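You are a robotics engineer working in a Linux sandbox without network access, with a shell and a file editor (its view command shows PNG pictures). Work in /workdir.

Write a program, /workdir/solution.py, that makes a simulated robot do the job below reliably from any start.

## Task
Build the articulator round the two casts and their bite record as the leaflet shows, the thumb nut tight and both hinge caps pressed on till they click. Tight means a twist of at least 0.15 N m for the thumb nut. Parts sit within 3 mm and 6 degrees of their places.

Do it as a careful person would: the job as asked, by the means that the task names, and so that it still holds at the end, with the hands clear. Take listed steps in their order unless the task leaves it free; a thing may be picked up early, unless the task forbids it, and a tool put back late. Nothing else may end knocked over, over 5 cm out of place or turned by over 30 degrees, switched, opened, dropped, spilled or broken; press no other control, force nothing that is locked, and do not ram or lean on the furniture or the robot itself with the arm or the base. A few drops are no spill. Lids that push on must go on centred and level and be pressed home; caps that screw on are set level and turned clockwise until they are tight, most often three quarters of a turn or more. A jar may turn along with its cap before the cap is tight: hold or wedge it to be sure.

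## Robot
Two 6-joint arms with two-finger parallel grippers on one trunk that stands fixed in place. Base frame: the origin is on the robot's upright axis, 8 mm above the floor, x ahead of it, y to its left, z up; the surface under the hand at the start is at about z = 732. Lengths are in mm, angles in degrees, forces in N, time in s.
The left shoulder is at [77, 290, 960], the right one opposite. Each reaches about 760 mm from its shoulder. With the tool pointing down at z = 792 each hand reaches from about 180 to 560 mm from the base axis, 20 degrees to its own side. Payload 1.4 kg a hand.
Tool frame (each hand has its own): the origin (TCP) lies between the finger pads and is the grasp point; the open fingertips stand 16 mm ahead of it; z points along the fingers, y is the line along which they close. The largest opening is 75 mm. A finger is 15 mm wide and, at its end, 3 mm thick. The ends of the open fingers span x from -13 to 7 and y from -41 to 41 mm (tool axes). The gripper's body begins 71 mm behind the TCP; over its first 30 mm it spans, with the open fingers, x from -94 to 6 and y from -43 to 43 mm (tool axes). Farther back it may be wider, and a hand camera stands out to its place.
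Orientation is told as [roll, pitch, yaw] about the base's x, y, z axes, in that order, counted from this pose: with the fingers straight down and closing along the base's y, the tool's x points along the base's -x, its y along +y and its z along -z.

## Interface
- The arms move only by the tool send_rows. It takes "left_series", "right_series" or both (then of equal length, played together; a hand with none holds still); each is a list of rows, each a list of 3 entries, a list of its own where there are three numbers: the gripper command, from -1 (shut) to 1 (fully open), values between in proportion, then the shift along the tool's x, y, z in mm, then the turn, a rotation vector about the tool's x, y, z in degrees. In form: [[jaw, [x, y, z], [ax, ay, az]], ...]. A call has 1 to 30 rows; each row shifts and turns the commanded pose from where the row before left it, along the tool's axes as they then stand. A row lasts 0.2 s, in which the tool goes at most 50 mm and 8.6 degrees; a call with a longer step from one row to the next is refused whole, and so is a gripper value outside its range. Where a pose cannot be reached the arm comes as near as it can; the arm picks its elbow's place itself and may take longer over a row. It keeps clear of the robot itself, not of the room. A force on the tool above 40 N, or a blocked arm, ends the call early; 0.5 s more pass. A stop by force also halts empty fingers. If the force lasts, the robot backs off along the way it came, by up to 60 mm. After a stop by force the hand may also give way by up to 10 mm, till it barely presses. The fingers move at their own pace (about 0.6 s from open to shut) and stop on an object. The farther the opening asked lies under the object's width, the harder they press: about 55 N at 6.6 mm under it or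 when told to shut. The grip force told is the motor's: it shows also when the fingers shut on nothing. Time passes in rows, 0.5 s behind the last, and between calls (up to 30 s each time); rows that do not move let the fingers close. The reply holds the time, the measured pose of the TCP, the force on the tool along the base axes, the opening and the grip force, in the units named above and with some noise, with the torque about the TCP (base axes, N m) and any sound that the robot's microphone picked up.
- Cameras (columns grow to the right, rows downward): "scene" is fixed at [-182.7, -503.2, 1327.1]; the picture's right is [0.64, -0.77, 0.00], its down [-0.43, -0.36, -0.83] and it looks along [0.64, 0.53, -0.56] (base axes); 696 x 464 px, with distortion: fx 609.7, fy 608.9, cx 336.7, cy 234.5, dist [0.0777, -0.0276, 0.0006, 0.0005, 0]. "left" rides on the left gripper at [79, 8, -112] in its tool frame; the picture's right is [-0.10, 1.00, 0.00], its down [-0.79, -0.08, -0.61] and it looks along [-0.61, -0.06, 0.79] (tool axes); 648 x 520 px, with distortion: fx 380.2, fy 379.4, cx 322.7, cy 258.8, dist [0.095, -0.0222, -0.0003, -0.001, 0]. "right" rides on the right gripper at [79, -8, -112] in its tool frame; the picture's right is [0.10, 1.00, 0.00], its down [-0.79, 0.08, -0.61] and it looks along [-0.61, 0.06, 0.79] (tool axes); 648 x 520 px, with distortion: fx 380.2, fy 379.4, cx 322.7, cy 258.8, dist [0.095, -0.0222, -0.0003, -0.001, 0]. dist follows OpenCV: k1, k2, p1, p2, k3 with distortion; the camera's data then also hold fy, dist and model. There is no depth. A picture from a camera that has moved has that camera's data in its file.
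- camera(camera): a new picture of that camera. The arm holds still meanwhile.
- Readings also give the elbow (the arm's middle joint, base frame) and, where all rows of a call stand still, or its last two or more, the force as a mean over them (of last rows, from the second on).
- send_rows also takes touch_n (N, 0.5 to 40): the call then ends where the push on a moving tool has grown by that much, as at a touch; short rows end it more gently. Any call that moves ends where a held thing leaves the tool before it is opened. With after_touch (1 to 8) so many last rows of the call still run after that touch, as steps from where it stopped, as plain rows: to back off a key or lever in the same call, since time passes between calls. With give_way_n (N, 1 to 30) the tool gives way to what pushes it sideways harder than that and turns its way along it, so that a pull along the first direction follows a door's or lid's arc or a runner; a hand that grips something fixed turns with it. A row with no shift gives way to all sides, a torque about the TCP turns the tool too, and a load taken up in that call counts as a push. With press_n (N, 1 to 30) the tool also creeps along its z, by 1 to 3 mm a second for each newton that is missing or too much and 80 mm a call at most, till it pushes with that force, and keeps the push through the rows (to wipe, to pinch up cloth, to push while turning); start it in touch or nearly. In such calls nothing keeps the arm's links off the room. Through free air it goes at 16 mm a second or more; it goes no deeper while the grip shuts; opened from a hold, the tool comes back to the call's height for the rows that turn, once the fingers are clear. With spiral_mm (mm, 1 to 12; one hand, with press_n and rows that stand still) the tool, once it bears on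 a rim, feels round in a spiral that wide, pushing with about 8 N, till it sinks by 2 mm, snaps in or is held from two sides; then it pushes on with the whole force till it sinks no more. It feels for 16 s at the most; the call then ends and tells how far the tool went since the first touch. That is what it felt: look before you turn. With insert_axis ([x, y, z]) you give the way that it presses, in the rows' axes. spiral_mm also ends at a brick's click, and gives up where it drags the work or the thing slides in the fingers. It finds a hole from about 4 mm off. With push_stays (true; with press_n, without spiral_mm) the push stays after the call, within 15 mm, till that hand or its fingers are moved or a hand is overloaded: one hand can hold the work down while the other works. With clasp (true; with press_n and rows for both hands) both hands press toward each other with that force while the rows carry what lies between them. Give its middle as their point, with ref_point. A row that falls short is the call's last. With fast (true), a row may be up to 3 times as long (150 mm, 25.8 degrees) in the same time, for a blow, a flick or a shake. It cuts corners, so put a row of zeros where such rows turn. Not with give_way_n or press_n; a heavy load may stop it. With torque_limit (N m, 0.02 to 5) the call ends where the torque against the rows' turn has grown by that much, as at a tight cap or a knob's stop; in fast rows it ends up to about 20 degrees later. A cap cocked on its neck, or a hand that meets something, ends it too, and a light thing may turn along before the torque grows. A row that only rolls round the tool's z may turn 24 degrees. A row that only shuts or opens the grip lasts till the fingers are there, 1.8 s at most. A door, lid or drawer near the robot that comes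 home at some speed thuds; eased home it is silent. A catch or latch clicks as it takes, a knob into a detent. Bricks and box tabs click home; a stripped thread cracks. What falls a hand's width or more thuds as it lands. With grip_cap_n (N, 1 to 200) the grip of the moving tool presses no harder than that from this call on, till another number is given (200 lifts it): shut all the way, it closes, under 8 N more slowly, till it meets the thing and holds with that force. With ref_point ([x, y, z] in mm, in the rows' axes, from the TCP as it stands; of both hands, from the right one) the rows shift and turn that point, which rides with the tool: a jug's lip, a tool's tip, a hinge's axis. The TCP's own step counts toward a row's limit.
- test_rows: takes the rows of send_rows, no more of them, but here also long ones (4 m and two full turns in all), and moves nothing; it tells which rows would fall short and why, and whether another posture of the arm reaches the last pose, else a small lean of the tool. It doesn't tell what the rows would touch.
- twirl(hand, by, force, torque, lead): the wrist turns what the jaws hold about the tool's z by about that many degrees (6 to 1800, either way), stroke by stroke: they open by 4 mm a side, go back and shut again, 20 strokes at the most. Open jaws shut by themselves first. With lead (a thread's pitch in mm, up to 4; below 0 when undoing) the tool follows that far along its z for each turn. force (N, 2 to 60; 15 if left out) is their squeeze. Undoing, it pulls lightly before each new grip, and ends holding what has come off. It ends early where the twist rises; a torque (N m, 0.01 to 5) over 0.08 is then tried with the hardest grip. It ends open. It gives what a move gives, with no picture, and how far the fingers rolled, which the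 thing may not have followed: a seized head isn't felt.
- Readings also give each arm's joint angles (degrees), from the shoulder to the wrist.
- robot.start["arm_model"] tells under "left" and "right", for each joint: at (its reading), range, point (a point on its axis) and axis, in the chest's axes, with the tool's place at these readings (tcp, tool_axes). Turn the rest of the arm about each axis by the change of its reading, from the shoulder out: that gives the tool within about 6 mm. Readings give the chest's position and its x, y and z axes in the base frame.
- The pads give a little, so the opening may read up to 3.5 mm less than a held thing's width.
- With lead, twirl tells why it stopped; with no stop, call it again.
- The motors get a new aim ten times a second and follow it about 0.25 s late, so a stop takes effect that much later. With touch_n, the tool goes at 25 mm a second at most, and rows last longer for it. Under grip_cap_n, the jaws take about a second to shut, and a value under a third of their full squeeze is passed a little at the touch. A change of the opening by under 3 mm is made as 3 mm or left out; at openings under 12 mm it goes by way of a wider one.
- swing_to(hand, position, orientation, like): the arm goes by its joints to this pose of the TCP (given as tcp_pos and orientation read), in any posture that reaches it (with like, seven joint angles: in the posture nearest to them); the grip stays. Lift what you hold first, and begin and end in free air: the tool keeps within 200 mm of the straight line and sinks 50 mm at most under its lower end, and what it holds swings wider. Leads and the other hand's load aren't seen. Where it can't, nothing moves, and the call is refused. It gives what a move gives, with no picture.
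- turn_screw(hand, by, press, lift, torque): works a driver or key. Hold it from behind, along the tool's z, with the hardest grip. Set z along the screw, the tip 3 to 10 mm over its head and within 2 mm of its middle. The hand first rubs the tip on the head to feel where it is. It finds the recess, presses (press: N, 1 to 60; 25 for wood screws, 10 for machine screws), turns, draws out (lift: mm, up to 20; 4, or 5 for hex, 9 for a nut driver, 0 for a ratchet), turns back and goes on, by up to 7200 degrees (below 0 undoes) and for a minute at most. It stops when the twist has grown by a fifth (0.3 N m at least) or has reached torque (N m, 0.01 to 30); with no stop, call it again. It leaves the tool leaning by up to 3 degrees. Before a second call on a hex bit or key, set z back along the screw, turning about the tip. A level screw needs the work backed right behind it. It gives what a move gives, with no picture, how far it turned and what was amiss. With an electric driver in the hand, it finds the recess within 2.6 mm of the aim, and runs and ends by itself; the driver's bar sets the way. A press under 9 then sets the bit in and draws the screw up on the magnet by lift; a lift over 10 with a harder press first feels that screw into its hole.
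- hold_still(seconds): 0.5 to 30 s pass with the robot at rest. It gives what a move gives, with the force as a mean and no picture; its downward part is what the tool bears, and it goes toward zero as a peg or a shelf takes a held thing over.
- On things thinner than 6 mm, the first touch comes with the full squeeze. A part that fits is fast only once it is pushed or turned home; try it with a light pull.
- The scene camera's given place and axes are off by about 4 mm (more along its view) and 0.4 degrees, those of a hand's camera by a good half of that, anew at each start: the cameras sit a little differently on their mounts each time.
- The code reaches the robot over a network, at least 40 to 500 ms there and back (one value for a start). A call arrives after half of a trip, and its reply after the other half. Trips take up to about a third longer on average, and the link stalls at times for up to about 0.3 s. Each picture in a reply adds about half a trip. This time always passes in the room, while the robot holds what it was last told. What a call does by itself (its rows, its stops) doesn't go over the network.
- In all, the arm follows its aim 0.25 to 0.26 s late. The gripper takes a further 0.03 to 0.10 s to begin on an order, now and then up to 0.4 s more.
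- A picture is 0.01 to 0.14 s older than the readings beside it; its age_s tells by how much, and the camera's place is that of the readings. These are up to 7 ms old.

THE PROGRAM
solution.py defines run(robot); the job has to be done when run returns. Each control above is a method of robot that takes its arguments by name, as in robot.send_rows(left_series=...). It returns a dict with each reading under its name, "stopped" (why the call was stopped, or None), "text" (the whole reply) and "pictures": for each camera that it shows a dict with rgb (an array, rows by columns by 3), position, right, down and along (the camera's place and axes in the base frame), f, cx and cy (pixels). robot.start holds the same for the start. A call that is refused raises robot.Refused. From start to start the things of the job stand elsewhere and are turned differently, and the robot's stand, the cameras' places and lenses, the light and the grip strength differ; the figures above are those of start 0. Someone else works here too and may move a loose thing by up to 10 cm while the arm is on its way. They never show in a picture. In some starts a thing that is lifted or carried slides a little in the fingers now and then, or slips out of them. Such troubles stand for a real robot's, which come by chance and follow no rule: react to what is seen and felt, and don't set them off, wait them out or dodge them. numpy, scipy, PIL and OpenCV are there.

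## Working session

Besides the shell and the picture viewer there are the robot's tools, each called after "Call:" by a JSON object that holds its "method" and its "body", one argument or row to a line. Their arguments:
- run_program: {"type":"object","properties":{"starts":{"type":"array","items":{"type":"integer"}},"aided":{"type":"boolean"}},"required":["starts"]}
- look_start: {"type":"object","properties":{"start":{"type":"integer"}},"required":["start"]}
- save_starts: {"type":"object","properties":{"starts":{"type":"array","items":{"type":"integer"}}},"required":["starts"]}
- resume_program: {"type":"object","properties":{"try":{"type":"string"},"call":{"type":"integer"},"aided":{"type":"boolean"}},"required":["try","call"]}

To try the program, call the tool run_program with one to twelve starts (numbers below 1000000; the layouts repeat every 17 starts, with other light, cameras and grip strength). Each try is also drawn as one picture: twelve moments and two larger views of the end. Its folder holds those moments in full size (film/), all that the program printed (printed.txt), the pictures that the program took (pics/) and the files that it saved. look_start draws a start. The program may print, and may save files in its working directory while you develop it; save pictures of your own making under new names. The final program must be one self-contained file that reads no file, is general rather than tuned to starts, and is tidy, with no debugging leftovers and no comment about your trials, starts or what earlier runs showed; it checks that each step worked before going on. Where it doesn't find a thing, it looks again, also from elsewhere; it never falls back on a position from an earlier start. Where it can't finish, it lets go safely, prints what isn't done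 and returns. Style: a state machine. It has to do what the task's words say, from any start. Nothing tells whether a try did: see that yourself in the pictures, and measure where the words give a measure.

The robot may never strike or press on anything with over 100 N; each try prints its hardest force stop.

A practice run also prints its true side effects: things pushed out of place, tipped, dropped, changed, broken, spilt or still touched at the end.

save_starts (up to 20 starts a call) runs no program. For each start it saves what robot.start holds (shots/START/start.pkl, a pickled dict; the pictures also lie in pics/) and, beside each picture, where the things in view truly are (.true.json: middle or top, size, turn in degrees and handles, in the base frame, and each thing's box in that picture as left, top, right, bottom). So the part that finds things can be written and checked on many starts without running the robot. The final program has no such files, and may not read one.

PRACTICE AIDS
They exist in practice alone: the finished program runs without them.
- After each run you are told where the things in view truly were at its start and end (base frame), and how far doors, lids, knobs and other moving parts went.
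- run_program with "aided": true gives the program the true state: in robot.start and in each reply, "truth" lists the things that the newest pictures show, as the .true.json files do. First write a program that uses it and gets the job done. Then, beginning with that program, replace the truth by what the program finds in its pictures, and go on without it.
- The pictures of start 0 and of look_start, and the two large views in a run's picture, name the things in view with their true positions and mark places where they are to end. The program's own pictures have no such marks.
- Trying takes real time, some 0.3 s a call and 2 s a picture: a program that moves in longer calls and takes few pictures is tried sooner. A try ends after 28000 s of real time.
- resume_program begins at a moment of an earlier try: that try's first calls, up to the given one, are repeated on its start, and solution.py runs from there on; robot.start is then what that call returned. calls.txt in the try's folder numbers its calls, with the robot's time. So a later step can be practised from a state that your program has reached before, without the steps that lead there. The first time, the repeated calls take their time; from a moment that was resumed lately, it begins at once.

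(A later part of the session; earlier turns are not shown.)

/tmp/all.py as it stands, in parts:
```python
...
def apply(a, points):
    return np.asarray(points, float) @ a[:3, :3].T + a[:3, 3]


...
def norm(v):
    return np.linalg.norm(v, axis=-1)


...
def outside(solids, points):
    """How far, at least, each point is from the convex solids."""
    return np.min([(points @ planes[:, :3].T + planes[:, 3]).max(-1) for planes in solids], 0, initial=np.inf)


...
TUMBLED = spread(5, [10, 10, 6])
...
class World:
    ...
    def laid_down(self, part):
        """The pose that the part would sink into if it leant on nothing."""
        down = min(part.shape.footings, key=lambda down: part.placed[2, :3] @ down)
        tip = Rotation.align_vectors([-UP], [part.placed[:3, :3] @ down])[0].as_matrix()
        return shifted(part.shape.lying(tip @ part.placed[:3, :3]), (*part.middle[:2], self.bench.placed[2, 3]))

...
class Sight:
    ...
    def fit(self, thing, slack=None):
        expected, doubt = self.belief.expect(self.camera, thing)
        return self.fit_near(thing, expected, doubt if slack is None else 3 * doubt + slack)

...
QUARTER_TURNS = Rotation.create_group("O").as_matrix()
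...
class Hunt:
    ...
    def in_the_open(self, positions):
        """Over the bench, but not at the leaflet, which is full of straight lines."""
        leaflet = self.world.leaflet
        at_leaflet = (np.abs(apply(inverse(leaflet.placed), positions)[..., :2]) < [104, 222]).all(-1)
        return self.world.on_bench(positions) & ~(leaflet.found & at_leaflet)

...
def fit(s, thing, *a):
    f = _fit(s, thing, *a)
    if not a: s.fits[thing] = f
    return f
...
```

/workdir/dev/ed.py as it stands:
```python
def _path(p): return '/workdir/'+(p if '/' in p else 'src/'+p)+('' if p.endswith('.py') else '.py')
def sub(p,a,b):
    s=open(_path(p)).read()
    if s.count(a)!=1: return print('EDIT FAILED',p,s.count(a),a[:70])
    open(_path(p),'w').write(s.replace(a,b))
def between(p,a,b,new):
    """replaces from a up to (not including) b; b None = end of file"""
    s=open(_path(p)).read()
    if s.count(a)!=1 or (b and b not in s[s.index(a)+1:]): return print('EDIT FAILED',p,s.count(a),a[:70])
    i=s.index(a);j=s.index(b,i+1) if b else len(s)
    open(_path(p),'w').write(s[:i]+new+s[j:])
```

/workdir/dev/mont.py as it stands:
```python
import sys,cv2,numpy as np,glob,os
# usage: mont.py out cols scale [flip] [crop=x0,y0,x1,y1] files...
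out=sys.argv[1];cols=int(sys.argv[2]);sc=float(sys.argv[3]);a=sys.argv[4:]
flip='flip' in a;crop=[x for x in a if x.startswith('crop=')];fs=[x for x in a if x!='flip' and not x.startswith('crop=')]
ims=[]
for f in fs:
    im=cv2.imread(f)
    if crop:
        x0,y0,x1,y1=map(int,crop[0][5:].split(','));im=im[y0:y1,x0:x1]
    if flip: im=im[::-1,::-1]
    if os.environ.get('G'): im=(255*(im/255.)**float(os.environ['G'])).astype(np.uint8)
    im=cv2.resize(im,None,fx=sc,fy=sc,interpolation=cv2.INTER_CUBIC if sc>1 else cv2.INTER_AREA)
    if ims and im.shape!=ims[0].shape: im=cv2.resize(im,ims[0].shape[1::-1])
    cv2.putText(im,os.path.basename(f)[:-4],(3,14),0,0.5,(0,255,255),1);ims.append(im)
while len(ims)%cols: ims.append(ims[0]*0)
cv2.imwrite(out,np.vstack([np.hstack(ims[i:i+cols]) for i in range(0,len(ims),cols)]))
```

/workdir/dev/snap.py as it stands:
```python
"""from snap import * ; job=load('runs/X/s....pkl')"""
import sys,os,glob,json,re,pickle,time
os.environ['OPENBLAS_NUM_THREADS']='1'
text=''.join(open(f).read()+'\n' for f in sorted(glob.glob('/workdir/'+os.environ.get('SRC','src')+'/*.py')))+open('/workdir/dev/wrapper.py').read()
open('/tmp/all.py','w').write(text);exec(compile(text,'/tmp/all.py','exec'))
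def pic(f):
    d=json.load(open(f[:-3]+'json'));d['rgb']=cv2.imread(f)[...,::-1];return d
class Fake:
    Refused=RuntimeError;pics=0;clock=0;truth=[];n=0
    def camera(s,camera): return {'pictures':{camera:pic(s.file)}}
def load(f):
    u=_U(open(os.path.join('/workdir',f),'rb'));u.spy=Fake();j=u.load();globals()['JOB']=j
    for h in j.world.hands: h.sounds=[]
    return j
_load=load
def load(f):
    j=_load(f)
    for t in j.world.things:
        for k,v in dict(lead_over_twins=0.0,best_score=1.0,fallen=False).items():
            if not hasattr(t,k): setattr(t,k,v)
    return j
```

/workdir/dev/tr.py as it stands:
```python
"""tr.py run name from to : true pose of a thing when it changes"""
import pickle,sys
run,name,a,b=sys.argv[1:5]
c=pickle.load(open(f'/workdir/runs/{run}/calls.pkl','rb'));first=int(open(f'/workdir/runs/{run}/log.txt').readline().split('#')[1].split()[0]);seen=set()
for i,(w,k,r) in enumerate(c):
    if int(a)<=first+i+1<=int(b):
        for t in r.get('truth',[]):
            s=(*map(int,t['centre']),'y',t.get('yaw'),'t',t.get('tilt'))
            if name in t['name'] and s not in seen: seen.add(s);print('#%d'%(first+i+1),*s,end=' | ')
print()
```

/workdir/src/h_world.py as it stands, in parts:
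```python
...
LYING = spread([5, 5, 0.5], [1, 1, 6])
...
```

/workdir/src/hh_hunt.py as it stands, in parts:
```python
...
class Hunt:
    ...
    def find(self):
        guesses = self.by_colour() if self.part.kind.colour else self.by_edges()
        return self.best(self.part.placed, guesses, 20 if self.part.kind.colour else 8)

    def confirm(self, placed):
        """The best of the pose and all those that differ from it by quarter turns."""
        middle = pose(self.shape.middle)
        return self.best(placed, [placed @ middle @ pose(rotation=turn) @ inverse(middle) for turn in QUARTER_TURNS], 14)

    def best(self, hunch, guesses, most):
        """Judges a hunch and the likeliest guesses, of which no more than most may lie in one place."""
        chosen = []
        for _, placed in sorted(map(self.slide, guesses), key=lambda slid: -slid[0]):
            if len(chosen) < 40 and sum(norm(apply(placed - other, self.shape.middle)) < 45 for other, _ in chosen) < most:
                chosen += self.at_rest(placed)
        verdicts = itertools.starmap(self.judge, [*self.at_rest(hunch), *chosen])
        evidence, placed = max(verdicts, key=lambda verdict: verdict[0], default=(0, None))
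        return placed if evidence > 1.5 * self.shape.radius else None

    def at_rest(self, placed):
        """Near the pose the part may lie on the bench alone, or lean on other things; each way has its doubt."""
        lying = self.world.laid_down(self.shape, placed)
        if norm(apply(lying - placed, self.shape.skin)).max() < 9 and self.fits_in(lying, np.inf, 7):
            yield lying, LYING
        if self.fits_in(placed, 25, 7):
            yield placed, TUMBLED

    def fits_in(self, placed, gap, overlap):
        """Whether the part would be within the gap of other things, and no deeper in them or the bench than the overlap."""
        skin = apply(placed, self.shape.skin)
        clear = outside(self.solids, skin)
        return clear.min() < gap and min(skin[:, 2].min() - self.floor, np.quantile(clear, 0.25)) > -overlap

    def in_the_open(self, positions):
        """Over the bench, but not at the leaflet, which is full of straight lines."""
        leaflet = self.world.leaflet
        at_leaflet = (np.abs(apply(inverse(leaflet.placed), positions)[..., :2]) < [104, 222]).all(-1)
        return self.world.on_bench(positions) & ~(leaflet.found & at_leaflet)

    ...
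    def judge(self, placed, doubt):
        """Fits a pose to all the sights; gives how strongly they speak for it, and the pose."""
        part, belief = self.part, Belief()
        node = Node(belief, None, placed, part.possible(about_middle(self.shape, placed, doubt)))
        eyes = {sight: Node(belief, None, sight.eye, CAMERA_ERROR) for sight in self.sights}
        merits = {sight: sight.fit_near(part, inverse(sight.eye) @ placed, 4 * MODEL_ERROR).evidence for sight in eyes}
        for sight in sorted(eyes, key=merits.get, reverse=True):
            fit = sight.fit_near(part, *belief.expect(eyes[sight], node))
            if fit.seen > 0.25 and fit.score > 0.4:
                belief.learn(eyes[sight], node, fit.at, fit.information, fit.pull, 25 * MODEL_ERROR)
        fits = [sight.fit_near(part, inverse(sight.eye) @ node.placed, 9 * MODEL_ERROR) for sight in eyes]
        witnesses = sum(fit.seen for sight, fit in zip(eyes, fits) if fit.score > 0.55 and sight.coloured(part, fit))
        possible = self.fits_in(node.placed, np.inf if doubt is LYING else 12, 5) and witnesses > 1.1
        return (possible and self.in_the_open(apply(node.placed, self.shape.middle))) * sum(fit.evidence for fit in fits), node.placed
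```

View /tmp/m.png

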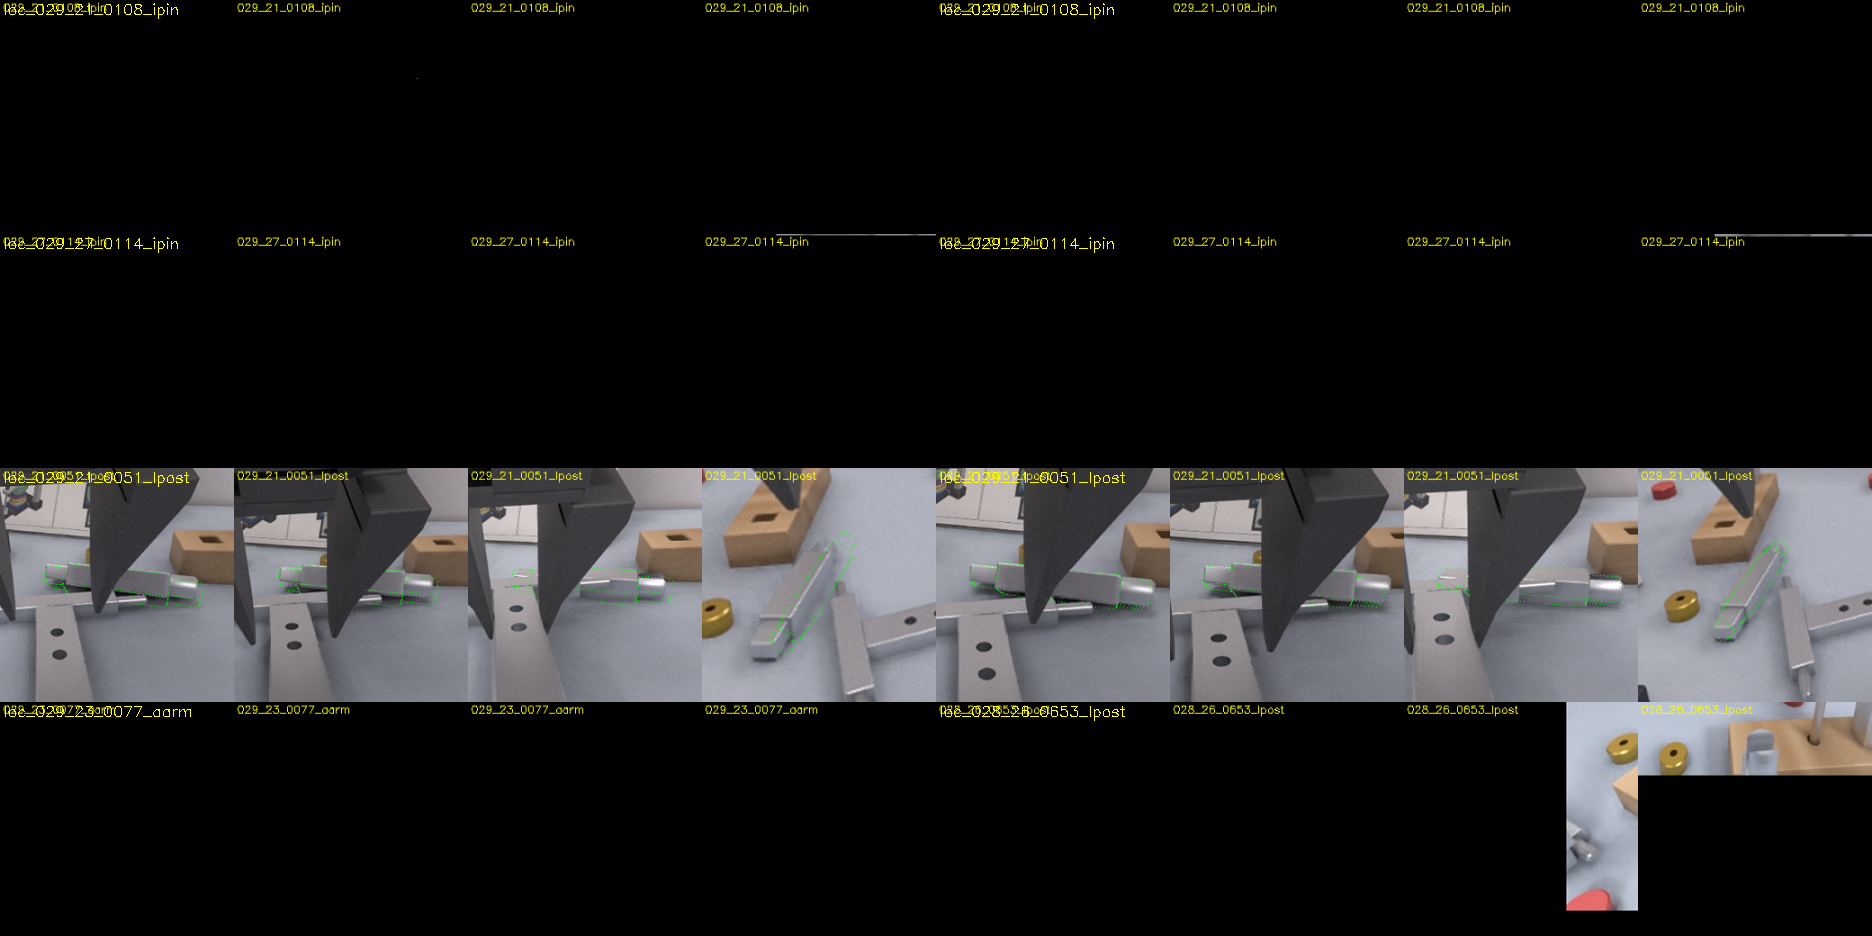

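```bash
cd /workdir && cat > /tmp/e1.py <<'EOF'
from ed import *
between('hh_hunt','    def at_rest(self, placed):','    def in_the_open(self, positions):','''    def at_rest(self, placed):
        """Near the pose the part may lie flat on the bench, or lean in any way; each has its own doubt."""
        for near, doubt in ((self.world.laid_down(self.shape, placed), LYING), (placed, TUMBLED)):
            if norm(apply(near - placed, self.shape.skin)).max() < 9 and self.borne(near, 9):
                yield near, doubt

    def borne(self, placed, margin):
        """Whether the part would neither float nor be sunk into the bench or other things."""
        skin = apply(placed, self.shape.skin)
        clear, height = outside(self.solids, skin), skin[:, 2].min() - self.floor
        return min(height, np.quantile(clear, 0.25)) > -margin and min(height, clear.min() / 2.5) < margin

''')
between('hh_hunt','        possible = self.fits_in(node.placed',None,'''        possible = self.borne(node.placed, 5.5) and self.in_the_open(apply(node.placed, self.shape.middle))
        return (witnesses > 1.1 and possible) * sum(fit.evidence for fit in fits), node.placed
''')
sub('hh_hunt','20 if self.part.kind.colour else 8','24 if self.part.kind.colour else 10')
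sub('hh_hunt','for turn in QUARTER_TURNS], 14)','for turn in QUARTER_TURNS], 16)')
sub('hh_hunt','len(chosen) < 40','len(chosen) < 44')
EOF
dev/py /tmp/e1.py; (dev/py hunt2.py 0/2 028 029 043 > /tmp/g0.txt 2>&1 & dev/py hunt2.py 1/2 028 029 043 > /tmp/g1.txt 2>&1; wait); sort /tmp/g0.txt /tmp/g1.txt | grep -v " OK " | cut -c1-150 | head -30; cat /tmp/g0.txt /tmp/g1.txt | grep -c OK;  grep -h "dt[2-9]" /tmp/g[01].txt
```

```text
Still running in the background as job /tmp/bash_jobs.1000/28b2bc2ff3a7 (pid 14431).
```

```bash
cd /workdir && cat src/g_hand.py; cat dev/story.sh; dev/story.sh 043_start51 | sed -n 1,200p | cut -c1-220 | grep -n -i "post" | head -40
```

```text
# ---------------------------------------------------------------------------
# Moving a soft arm exactly: commands lead the joints by their friction and load
# ---------------------------------------------------------------------------

class Setback(Exception):
    """A step did not work."""


CAMERA_MOUNT = {"left": from_twist([80.49, 7.14, -111.49, -0.4973, -0.54676, 1.60152]),
                "right": from_twist([79.49, -6.96, -111.98, -0.53443, -0.48377, 1.41511])}
STIFFNESS = np.radians([80, 80, 80, 10, 10, 10])              # N m per degree
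FRICTION = np.array([0.3, 0.45, 0.2, 0.55, 0.6, 0.6])         # degrees that a moving joint trails
FRICTION_BY_WEIGHT = np.array([0, 1.0, 0.52, 0.3, 0, 0])      # and more, the more weight it bears
SMALLEST_STEP = np.array([0.25, 0.17, 0.6, 0.14, 0.15, 0.5])  # degrees; smaller steps are lost in stick and slip
NO_FORCE = np.zeros(3)


class Hand:
    def __init__(self, robot, belief, name):
        self.robot, self.name = robot, name
        self.reply = robot.start
        self.linkage = Linkage(belief, name, self.read_joints())
        self.tool = Node(belief, self.linkage, np.eye(4), spread(0.5, 0.1))
        self.camera = Node(belief, self.tool, CAMERA_MOUNT[name], spread(2.5, 0.25))
        self.told_mount = inverse(self.read_pose()) @ View(robot.start["pictures"][name]).told
        self.command, self.load, self.roughness = self.joints, np.zeros(6), np.ones(6)
        self.opening, self.squeeze = WIDE_OPEN, 30.0
        self.in_step, self.sounds = False, []
        self.other = None

    def reading(self, what):
        return np.array(self.reply[f"{self.name}_{what}"], float)

    def read_pose(self):
        turn = Rotation.from_euler("xyz", self.reading("orientation"), degrees=True)
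        return pose(self.reading("tcp_pos"), turn.as_matrix() @ DOWNWARD)

    def read_joints(self):
        """The joint angles, with the rounding of their readings taken out by way of the pose's."""
        joints, told = np.delete(self.reading("joint angles"), 2), self.read_pose()
        points, axes, tool = chain(self.name, joints)
        slopes = np.c_[np.radians(np.cross(axes, tool[:3, 3] - points)), axes, np.eye(6)].T
        misses = np.r_[told[:3, 3] - tool[:3, 3], np.degrees(to_twist(told @ inverse(tool))[3:]), np.zeros(6)]
        return joints + np.linalg.lstsq(slopes, misses, rcond=None)[0]

    @property
    def joints(self):
        return self.linkage.joints

    @property
    def gap(self):
        return float(self.reading("finger_gap"))

    @property
    def blocked(self):
        return norm(self.reading("ft_force")) > 12

    def joints_for(self, tool):
        return self.linkage.joints_for(tool @ inverse(self.tool.rest))

    def tool_at(self, joints):
        return self.linkage.tool_at(joints) @ self.tool.rest

    def friction_at(self, joints):
        return self.roughness * (FRICTION + FRICTION_BY_WEIGHT * np.abs(levers(joints)))

    def take(self, reply):
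        self.reply = reply
        self.sounds += re.findall("snap|click|pop", str(reply.get("heard")))
        self.linkage.follow(self.read_joints())

    def picture(self):
        view = View(self.robot.camera(camera=self.name)["pictures"][self.name])
        self.linkage.follow(backward(self.name, view.told @ inverse(self.told_mount)))
        return view

    def synchronise(self):
        """Makes the commanded pose a known one; rows only tell steps from it."""
        if self.in_step:
            return
        here = self.read_pose()
        try:
            self.take(self.robot.swing_to(hand=self.name, position=self.reading("tcp_pos").tolist(),
                                          orientation=self.reading("orientation").tolist()))
            self.in_step = True
        except self.robot.Refused:
            return
        self.command = backward(self.name, here)

    def rows_to(self, command):
        for count in itertools.count(1):
            poses = [forward(self.name, joints) for joints in np.linspace(self.command, command, count + 1)]
            steps = np.array([to_twist(inverse(a) @ b) for a, b in zip(poses, poses[1:])])
            if norm(steps[:, :3]).max() < 48 and norm(steps[:, 3:]).max() < np.radians(8.4):
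                self.command, jaw = command, 2 * self.opening / WIDE_OPEN - 1
                return [[jaw, step[:3].tolist(), np.degrees(step[3:]).tolist()] for step in steps]

    def send(self, commands):
        rows = [row for command in commands for row in self.rows_to(command)]
        for first in range(0, len(rows), 30):
            series = {f"{self.name}_series": rows[first:first + 30]}
            self.take(self.robot.send_rows(**series, grip_cap_n=self.squeeze))
            reasons = [f"{key}: {text}" for key, text in self.reply.items()
                       if text and (key.startswith("stopped") or "out of reach" in key)]
            if reasons:
                self.command, self.in_step = self.joints, False
                raise Setback(reasons[0])

    def follow(self, path, force=NO_FORCE, point=PAD, free=True):
        """Goes through these joint angles and comes to rest, all the while pushing with the force at a point of the tool."""
        before, path = self.joints, np.vstack([self.joints, path, *[path[-1]] * 3])
        way, friction = np.tanh(np.diff(path[:-3], axis=0) / 0.02), self.friction_at(path[-1])
        lead = friction * np.vstack([0.8 * way[0], way, way[-1], way[-1], 0.4 * way[-1]])
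        if force.any():
            lead += [self.lead_for(joints, point, force) for joints in path]
        self.send(path + self.load + lead)
        if free and not self.blocked:
            steady = np.abs(way[-3:].mean(0)) > 0.95
            short = np.clip(path[-1] - self.joints, -1, 1) * steady * np.where(np.abs(path[-1] - before) > 1.5, 1, 0.6)
            self.load = np.clip(self.load + 0.55 * short, -2.5, 2.5)
            self.roughness = np.clip(self.roughness + 0.15 * short * way[-1] / friction, 0.7, 1.6)

    def line(self, start, goal, pace):
        """Joint angles along a straight way between two sets of them, pace mm apart."""
        a, b = self.tool_at(start), self.tool_at(goal)
        count = int(max(norm(b[:3, 3] - a[:3, 3]), 4 * np.abs(goal - start).max()) / pace) + 1
        swung = np.linspace(start, goal, count + 1)[1:]
        straight = np.array([self.joints_for(pose(position, self.tool_at(joints)[:3, :3]))
                             for joints, position in zip(swung, np.linspace(a[:3, 3], b[:3, 3], count + 1)[1:])])
        return straight if min(map(leeway, straight)) > -1 else swung

    def glide(self, goal, pace=8.0, free=True):
        joints = self.joints_for(goal)
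        if leeway(joints) < -4:
            raise Setback("the arm does not reach there")
        self.follow(self.line(self.joints, joints, pace), free=free)

    def missing(self, goal, point):
        """The shift of a point of the tool, and the turn, that would bring the tool to the goal."""
        here = self.tool.placed
        return np.r_[apply(goal, point) - apply(here, point), to_twist(goal @ inverse(here))[3:]]

    def lead_for(self, joints, point, force, twist=0.0):
        """The lead of the joints for a force at a point of the tool and a twist about the upright."""
        torques = joint_torques(self.name, joints, force, apply(forward(self.name, joints), point))
        return (torques + twist * chain(self.name, joints)[1][:, 2]) / STIFFNESS

    def step_to(self, goal, point, slack=1.0):
        """The joints' step to a goal near by; where the elbow or the trunk joint would jump, the wrist makes up for it."""
        twists = self.linkage.twists(self.joints)
        twists[:3] += np.cross(twists[3:].T, apply(self.tool.placed, point)).T
        weights, missing, moving = np.array([1, 1, 0.6, 30, 30, 50]), self.missing(goal, point), np.ones(6, bool)
        for joint in (2, 0, 0):
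            step = np.linalg.lstsq(weights[:, None] * twists * moving, weights * missing, rcond=1e-6)[0]
            moving[joint] = abs(step[joint]) > SMALLEST_STEP[joint]
        moving &= np.abs(step) > SMALLEST_STEP * [1, slack, 1, slack, slack, slack]
        return moving * (step + np.sign(step) * JOINT_PLAY + self.linkage.play)

    def creep(self, goal, point, force=NO_FORCE, free=True):
        path = np.linspace(self.joints, self.joints + self.step_to(goal, point), 3)[1:]
        self.follow(path, force, point, free)

    def settle(self, goal, point=PAD, slack=1.0):
        for _ in range(6):
            step = self.step_to(goal, point, slack)
            if not step.any():
                return
            if np.abs(step).max() > 3:
                self.glide(goal)
            else:
                self.creep(goal, point)
            if self.blocked:
                self.relax()
                raise Setback("the hand has met something")

    def lean(self, path, push, point=PAD, twist=0.0):
        """Aims at these joint angles in turn, pushing down at a point of the tool and twisting clockwise."""
        commands = [joints + self.load + self.lead_for(joints, point, -push * UP, -twist) for joints in path]
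        self.send(commands if len(commands) > 1 else [(self.command + commands[0]) / 2, commands[0]])

    def relax(self):
        self.lean([self.joints], 0.0)

    def set_jaws(self, opening, squeeze=None):
        self.opening, self.squeeze = float(np.clip(opening, 0, WIDE_OPEN)), squeeze or self.squeeze
        self.send([self.command] * (3 if opening else 7))


#!/bin/bash
# story.sh run [pattern]: compact list of plans, searches and setbacks
grep -E "^(SEARCH|TURN_BACK|DRAW)|SETBACK|  now |cost [0-9]" /workdir/runs/$1/log.txt | sed -E 's/Grip\(width=([0-9]+).*yaw=([0-9.]+), cost=[0-9.]+\)/w\1 y\2/; s/ t=[0-9]+ cpu/ cpu/; s/SETBACK Setback/!!/; s/ +/ /g' | cut -c1-90 | uniq -c | sed -E 's/^ +1 //' | tr '\n' '|'; echo
```

```bash
cd /workdir && grep -nE "^(SEARCH|TURN_BACK|DRAW|GRIP |APPROACH|MAKE_ROOM|RECOVER)|SETBACK|  now |cost [0-9]" runs/043_start51/log.txt | sed -E 's/Grip\(width=([0-9]+).*yaw=([0-9.]+), cost=[0-9.]+\)/w\1 y\2/; s/ t=[0-9]+ cpu/ cpu/; s/SETBACK Setback/!!/; s/ +/ /g' | awk '/left post/{f=1} /right post/{f=0} f' | cut -c1-130 | head -60; python3 dev/tr.py 043_start51 "fork post" 300 480 | cut -c1-120 | head -30
```

```text
512: left post right w18 y0.0 tilt 24 cost 6.3 stopover
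513:APPROACH left post #287 cpu=76
521:GRIP left post #293 cpu=76
538: !!('slip')
539:RECOVER left post #304 cpu=78
544:SEARCH left post #306 cpu=78
573: now True [434.97 50.11 760.86] tilt 69
577:MAKE_ROOM left post #327 cpu=109
578: touch left cost 4.8 lean 10 [-75.18 -27.36 0. ]
579:DRAW left post #327 cpu=114
596: !!('it did not follow the fingers')
597:RECOVER left post #343 cpu=117
601:SEARCH left post #344 cpu=117
630: now True [430.64 48.9 759.72] tilt 70
634:MAKE_ROOM left post #365 cpu=155
635: touch left cost 2.8 lean 10 [-30.64 -25.71 0. ]
636:DRAW left post #365 cpu=160
657: now True [428.87 42.74 747.44] tilt 71
661:MAKE_ROOM left post #384 cpu=164
662: touch left cost 2.3 lean 10 [-30.64 -25.71 0. ]
663:DRAW left post #384 cpu=168
677: !!('the hand has met something')
678:RECOVER left post #396 cpu=169
694:MAKE_ROOM left post #404 cpu=172
695: touch left cost 2.8 lean 10 [-30.64 -25.71 0. ]
696:DRAW left post #404 cpu=176
717: now True [414.41 37.06 749.89] tilt 62
721:MAKE_ROOM left post #423 cpu=179
722: touch left cost 2.2 lean 10 [-30.64 -25.71 0. ]
723:DRAW left post #423 cpu=183
740: now True [417.31 41.05 756.76] tilt 69
744:MAKE_ROOM left post #438 cpu=187
745: touch left cost 2.3 lean 10 [-20. -34.64 0. ]
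746:DRAW left post #438 cpu=192
762: now True [410.63 37.13 753.63] tilt 74
766:MAKE_ROOM left post #451 cpu=195
767: touch left cost 2.2 lean 10 [-20. -34.64 0. ]
768:DRAW left post #451 cpu=200
784: now True [405.63 30.97 751.26] tilt 78
788: left post right w18 y0.0 tilt 126 cost 16.8 stopover
789:APPROACH left post #465 cpu=206
800:GRIP left post #473 cpu=207
852: left post left w18 y0.0 tilt 44 cost 4.4 
853:APPROACH left post #503 cpu=211
862:GRIP left post #511 cpu=211
870: !!('the hand has met something')
871:RECOVER left post #518 cpu=211
883: left post left w18 y0.0 tilt 49 cost 9.2 
884:APPROACH left post #523 cpu=213
893:MAKE_ROOM left post #527 cpu=214
894: touch left cost 2.1 lean 10 [ 6.95 -39.39 0. ]
895:DRAW left post #527 cpu=224
912: now True [299.31 231.63 742.31] tilt 90
916: left post left w18 y0.0 tilt 49 cost 8.7 
917:APPROACH left post #543 cpu=227
924:GRIP left post #548 cpu=227
929: !!('the hand has met something')
930:RECOVER left post #556 cpu=227
942: left post left w18 y0.0 tilt 49 cost 12.2 
943:APPROACH left post #561 cpu=231
#300 551 -166 843 y -102.0 t 1 | #300 534 -262 802 y -102.0 t 0 | #302 435 -41 867 y -91.0 t 0 | #303 428 47 764 y -62.0
```

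```bash
cd /workdir && sed -n 852,872p runs/043_start51/log.txt | cut -c1-200; sed -n 916,950p runs/043_start51/log.txt | cut -c1-200; ls runs/043_start51/v0{33,39,51,54,55}*.jpg | tr '\n' ' '
```

```text
    left post left Grip(width=18, level=78, low=72, x=0.0, yaw=0.0, cost=0.0) tilt 44 cost 4.4 
APPROACH left post #503 t=1174 cpu=211
    follow #504 r 7 [279. 216. 847.] q [68. 44. 78. 21. 94.  9.] err [-0.06  0.04  0.36 -0.43 -0.12 -0.15] load [-0.   -0.77  0.38 -0.71  0.01 -0.02] fr [0.39 1.32 1.03 1.04 0.76 0.72]
    follow #506 r 28 [ 266. -370.  995.] q [-20. -20. 117.  64.  90.   0.] err [ 0.82 -1.18  0.94 -0.55  0.24  0.58] load [-0.45 -0.22 -0.14 -0.41 -0.12 -0.34] fr [0.48 0.53 0.9  0.97 0.79 0.8 ]
    follow #507 r 4 [ 320. -392. 1020.] q [-20. -13. 108.  59.  90.   0.] err [ 0.05 -0.1  -0.06 -0.7   0.3   0.11] load [-0.47 -0.17 -0.11 -0.02 -0.12 -0.38] fr [0.48 0.62 0.9  0.95 0.79 0.79]
    jaws #508 (34.0,) 34.30 0.0 F [-0.9  0.1 -0.9]
    follow #509 l 11 [309. 289. 823.] q [-19.  47. 101.  73.  63.  35.] err [ 0.11  0.35 -0.42  0.64  0.78  0.16] load [ 0.53 -0.83  0.29 -0.2   0.15  0.74] fr [0.34 1.31 0.33 0.89 0.91 0.68]
    follow #510 l 3 [309. 288. 782.] q [-19.  53. 101.  67.  63.  35.] err [ 0.01  0.38 -0.32  0.17  0.59  0.06] load [ 0.53 -1.04  0.29 -0.29  0.15  0.74] fr [0.34 1.26 0.31 0.91 0.91 0.68]
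  look #511 p118 l 0.1s lpos 80/100
      surprise left post [ 2.13  1.3   0.45 -0.04 -0.15 -1.32]
GRIP left post #511 t=1195 cpu=211
    creep #512 [ 0.1 -0.5 -1.9 -0.9 -1.6  0.5] -> [-2.9 -0.4 -1.5 -0.5  0.5  0.3] dq [-0.29 -0.74  0.61 -1.37 -0.91 -0.82] F [ 0.9  1.1 -0.6]
    creep #513 [-2.9 -0.4 -1.5 -0.5  0.5  0.3] -> [-0.5  0.7 -0.5 -0.  -0.5  0.3] dq [ 0.04  0.82 -0.2   0.6  -0.1   0.09] F [-1.  -0.8  0.2]
    creep #514 [-0.5  0.7 -0.5 -0.  -0.5  0.3] -> [ 0.2  0.4 -0.   0.1 -0.2 -0.2] dq [-0.34 -0.33  0.66 -0.66 -0.31  0.  ] F [ 1.7  1.7 -1. ]
    follow #515 l 5 [311. 288. 764.] q [-20.  56. 100.  64.  62.  34.] err [ 0.12 -0.81 -0.35  1.47  0.27  0.  ] load [ 0.33 -0.49  0.57 -1.05  0.05  0.69] fr [0.39 1.37 0.32 1.04 0.92 0.69]
  look #516 p119 l 0.3s lpos 87/100
      surprise left post [ 4.79 -0.71 -2.98  0.06  1.68 -0.69]
    follow #517 l 3 [312. 289. 766.] q [-20.  58.  98.  66.  62.  34.] err [-0.03 -2.57 -1.2   4.79  1.32  1.14] load [ 0.33 -0.49  0.57 -1.05  0.05  0.69] fr [0.39 1.38 0.32 1.06 0.92 0.69]
  SETBACK Setback('the hand has met something')
RECOVER left post #518 t=1206 cpu=211
    follow #519 l 6 [314. 289. 795.] q [-20.  53.  99.  70.  62.  34.] err [-0.1   0.23 -0.43 -0.12 -0.01  0.03] load [ 0.33 -0.62  0.71 -0.98  0.05  0.69] fr [0.39 1.41 0.39 1.07 0.92 0.69]
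    left post left Grip(width=18, level=78, low=72, x=0.0, yaw=0.0, cost=0.0) tilt 49 cost 8.7 
APPROACH left post #543 t=1274 cpu=227
    jaws #544 (34.0,) 33.50 0.1 F [-0.6 -0.6 -0.6]
    follow #545 l 3 [296. 232. 823.] q [ 18.   8. 133.  33.  89. -13.] err [-0.06  0.24  0.18 -0.27 -0.01  0.03] load [ 0.42 -0.54  0.25 -0.19 -0.01  0.64] fr [0.45 0.81 0.59 0.7  0.91 0.6 ]
    follow #546 l 11 [315. 258. 825.] q [-14.  41. 106.  66.  62.  43.] err [ 0.16  0.26 -0.68  0.79  0.17  0.07] load [ 0.34 -0.69  0.63 -0.62 -0.1   0.6 ] fr [0.47 0.94 0.35 0.77 0.92 0.59]
    follow #547 l 3 [315. 258. 782.] q [-14.  47. 107.  59.  62.  43.] err [ 0.24 -0.   -0.18  0.18  0.05 -0.05] load [ 0.34 -0.69  0.63 -0.72 -0.1   0.6 ] fr [0.47 0.95 0.32 0.8  0.92 0.59]
  look #548 p124 l 0.4s itab 98/23, lpos 91/100
      surprise left post [ 1.5   2.46  0.31  0.67 -1.03 -3.26]
GRIP left post #548 t=1288 cpu=227
    creep #550 [-1.3  1.4  1.5  0.2 -0.3  0.1] -> [ 1.   0.3  1.7 -0.1 -0.2  0.1] dq [-0.17 -0.46  0.75 -0.46  0.53 -0.02] F [ 1.5  0.8 -2. ]
    follow #551 l 4 [311. 260. 757.] q [-15.  50. 109.  52.  61.  41.] err [-0.09 -0.57  0.51 -0.12 -0.05 -0.15] load [ 0.26 -0.64  0.76 -0.7  -0.06  0.55] fr [0.48 1.13 0.46 0.78 0.9  0.61]
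  look #552 p125 l 0.1s lpos 86/100
      surprise left post [ 2.95 -0.85 -1.56 -0.19  2.02 -1.41]
  SETBACK Setback('the hand has met something')
RECOVER left post #556 t=1301 cpu=227
    follow #557 l 5 [308. 259. 782.] q [-15.  48. 108.  58.  60.  40.] err [-0.12  0.92  0.45 -0.51 -0.09 -0.29] load [ 0.3  -0.04  1.15 -1.3  -0.86 -0.3 ] fr [0.46 1.54 0.4  1.06 0.96 0.82]
LOOK_AGAIN left post #557 t=1303 cpu=227
    jaws #558 (75.0,) 74.90 0.1 F [ 2.4  0.8 -0.6]
    follow #559 l 3 [306. 258. 822.] q [-15.  41. 109.  65.  60.  40.] err [-0.01  0.45  0.18 -0.36 -0.05 -0.43] load [ 0.3  -0.29  1.15 -1.1  -0.86 -0.3 ] fr [0.46 1.57 0.44 1.1  0.96 0.82]
    follow #560 l 12 [277. 251. 883.] q [ 16.  -2. 129.  51.  87. -23.] err [-0.62 -0.15  0.63 -1.17 -0.92 -1.47] load [ 0.64 -0.21  0.8  -0.55 -0.35  0.25] fr [0.48 1.19 0.54 0.76 0.96 0.71]
  look #561 p126 l 1.1s ffra 84/60, itab 99/100, mpla 91/57, lcas 98/74, brec 94/54, ucas 55/69, lpos 64/100, aarm 76/51, tnut 84/43
      surprise frame [-0.1  -0.1  -0.33  0.03  0.03  0.38]
      surprise left post [-1.84 -2.2   2.12 -0.28 -1.24  5.16]
CHOOSE left post #561 t=1313 cpu=229
LOOK_AHEAD left post #561 t=1313 cpu=229
PLAN left post #561 t=1313 cpu=229
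    left post left Grip(width=18, level=78, low=72, x=0.0, yaw=0.0, cost=0.0) tilt 49 cost 12.2 
APPROACH left post #561 t=1313 cpu=231
    jaws #562 (34.0,) 35.10 0.0 F [ 1.2 -0.1  0.5]
    follow #563 l 13 [311. 255. 821.] q [-13.  42. 106.  67.  62.  43.] err [ 0.25  1.34 -0.12  0.57 -0.27 -0.16] load [ 0.51 -0.76  0.87 -0.86 -0.2   0.33] fr [0.48 1.46 0.36 0.91 0.93 0.73]
    follow #564 l 3 [314. 256. 778.] q [-13.  49. 106.  59.  62.  43.] err [ 0.17  0.66 -0.2  -0.09 -0.06  0.06] load [ 0.51 -1.12  0.87 -0.81 -0.2   0.33] fr [0.48 1.39 0.33 0.89 0.93 0.73]
  look #565 p127 l 0.4s lpos 85/100
      surprise left post [-1.51  2.11  0.09  0.25 -1.34 -2.82]
GRIP left post #565 t=1327 cpu=231
    creep #567 [-4.2 -0.3 -1.6 -0.1  1.1  0.3] -> [ 2.8  0.1  0.8 -0.1 -1.   0.6] dq [0.06 1.1  0.05 1.02 0.67 0.02] F [ 1.  -0.3 -0.3]
runs/043_start51/v0332.jpg runs/043_start51/v0511.jpg runs/043_start51/v0516.jpg runs/043_start51/v0543.jpg runs/043_start51/v0548.jpg runs/043_start51/v0552.jpg ls: cannot access 'runs/043_start51/v039*.jpg': No such file or directory
```

```bash
cd /workdir && python3 dev/mont.py /tmp/m.png 3 0.7 runs/043_start51/v0{332,503,511,516,548,552}.jpg; python3 dev/tr.py 043_start51 "fork post" 495 570 | tr '|' '\n' | grep -v " 534 " | tr '\n' '|' | cut -c1-1500
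```

```text
#495 290 257 747 y -29.0 t 89 | #498 290 257 746 y -29.0 t 89 | #501 290 257 746 y -29.0 t 90 | #539 294 231 746 y -29.0 t 90 | |
```

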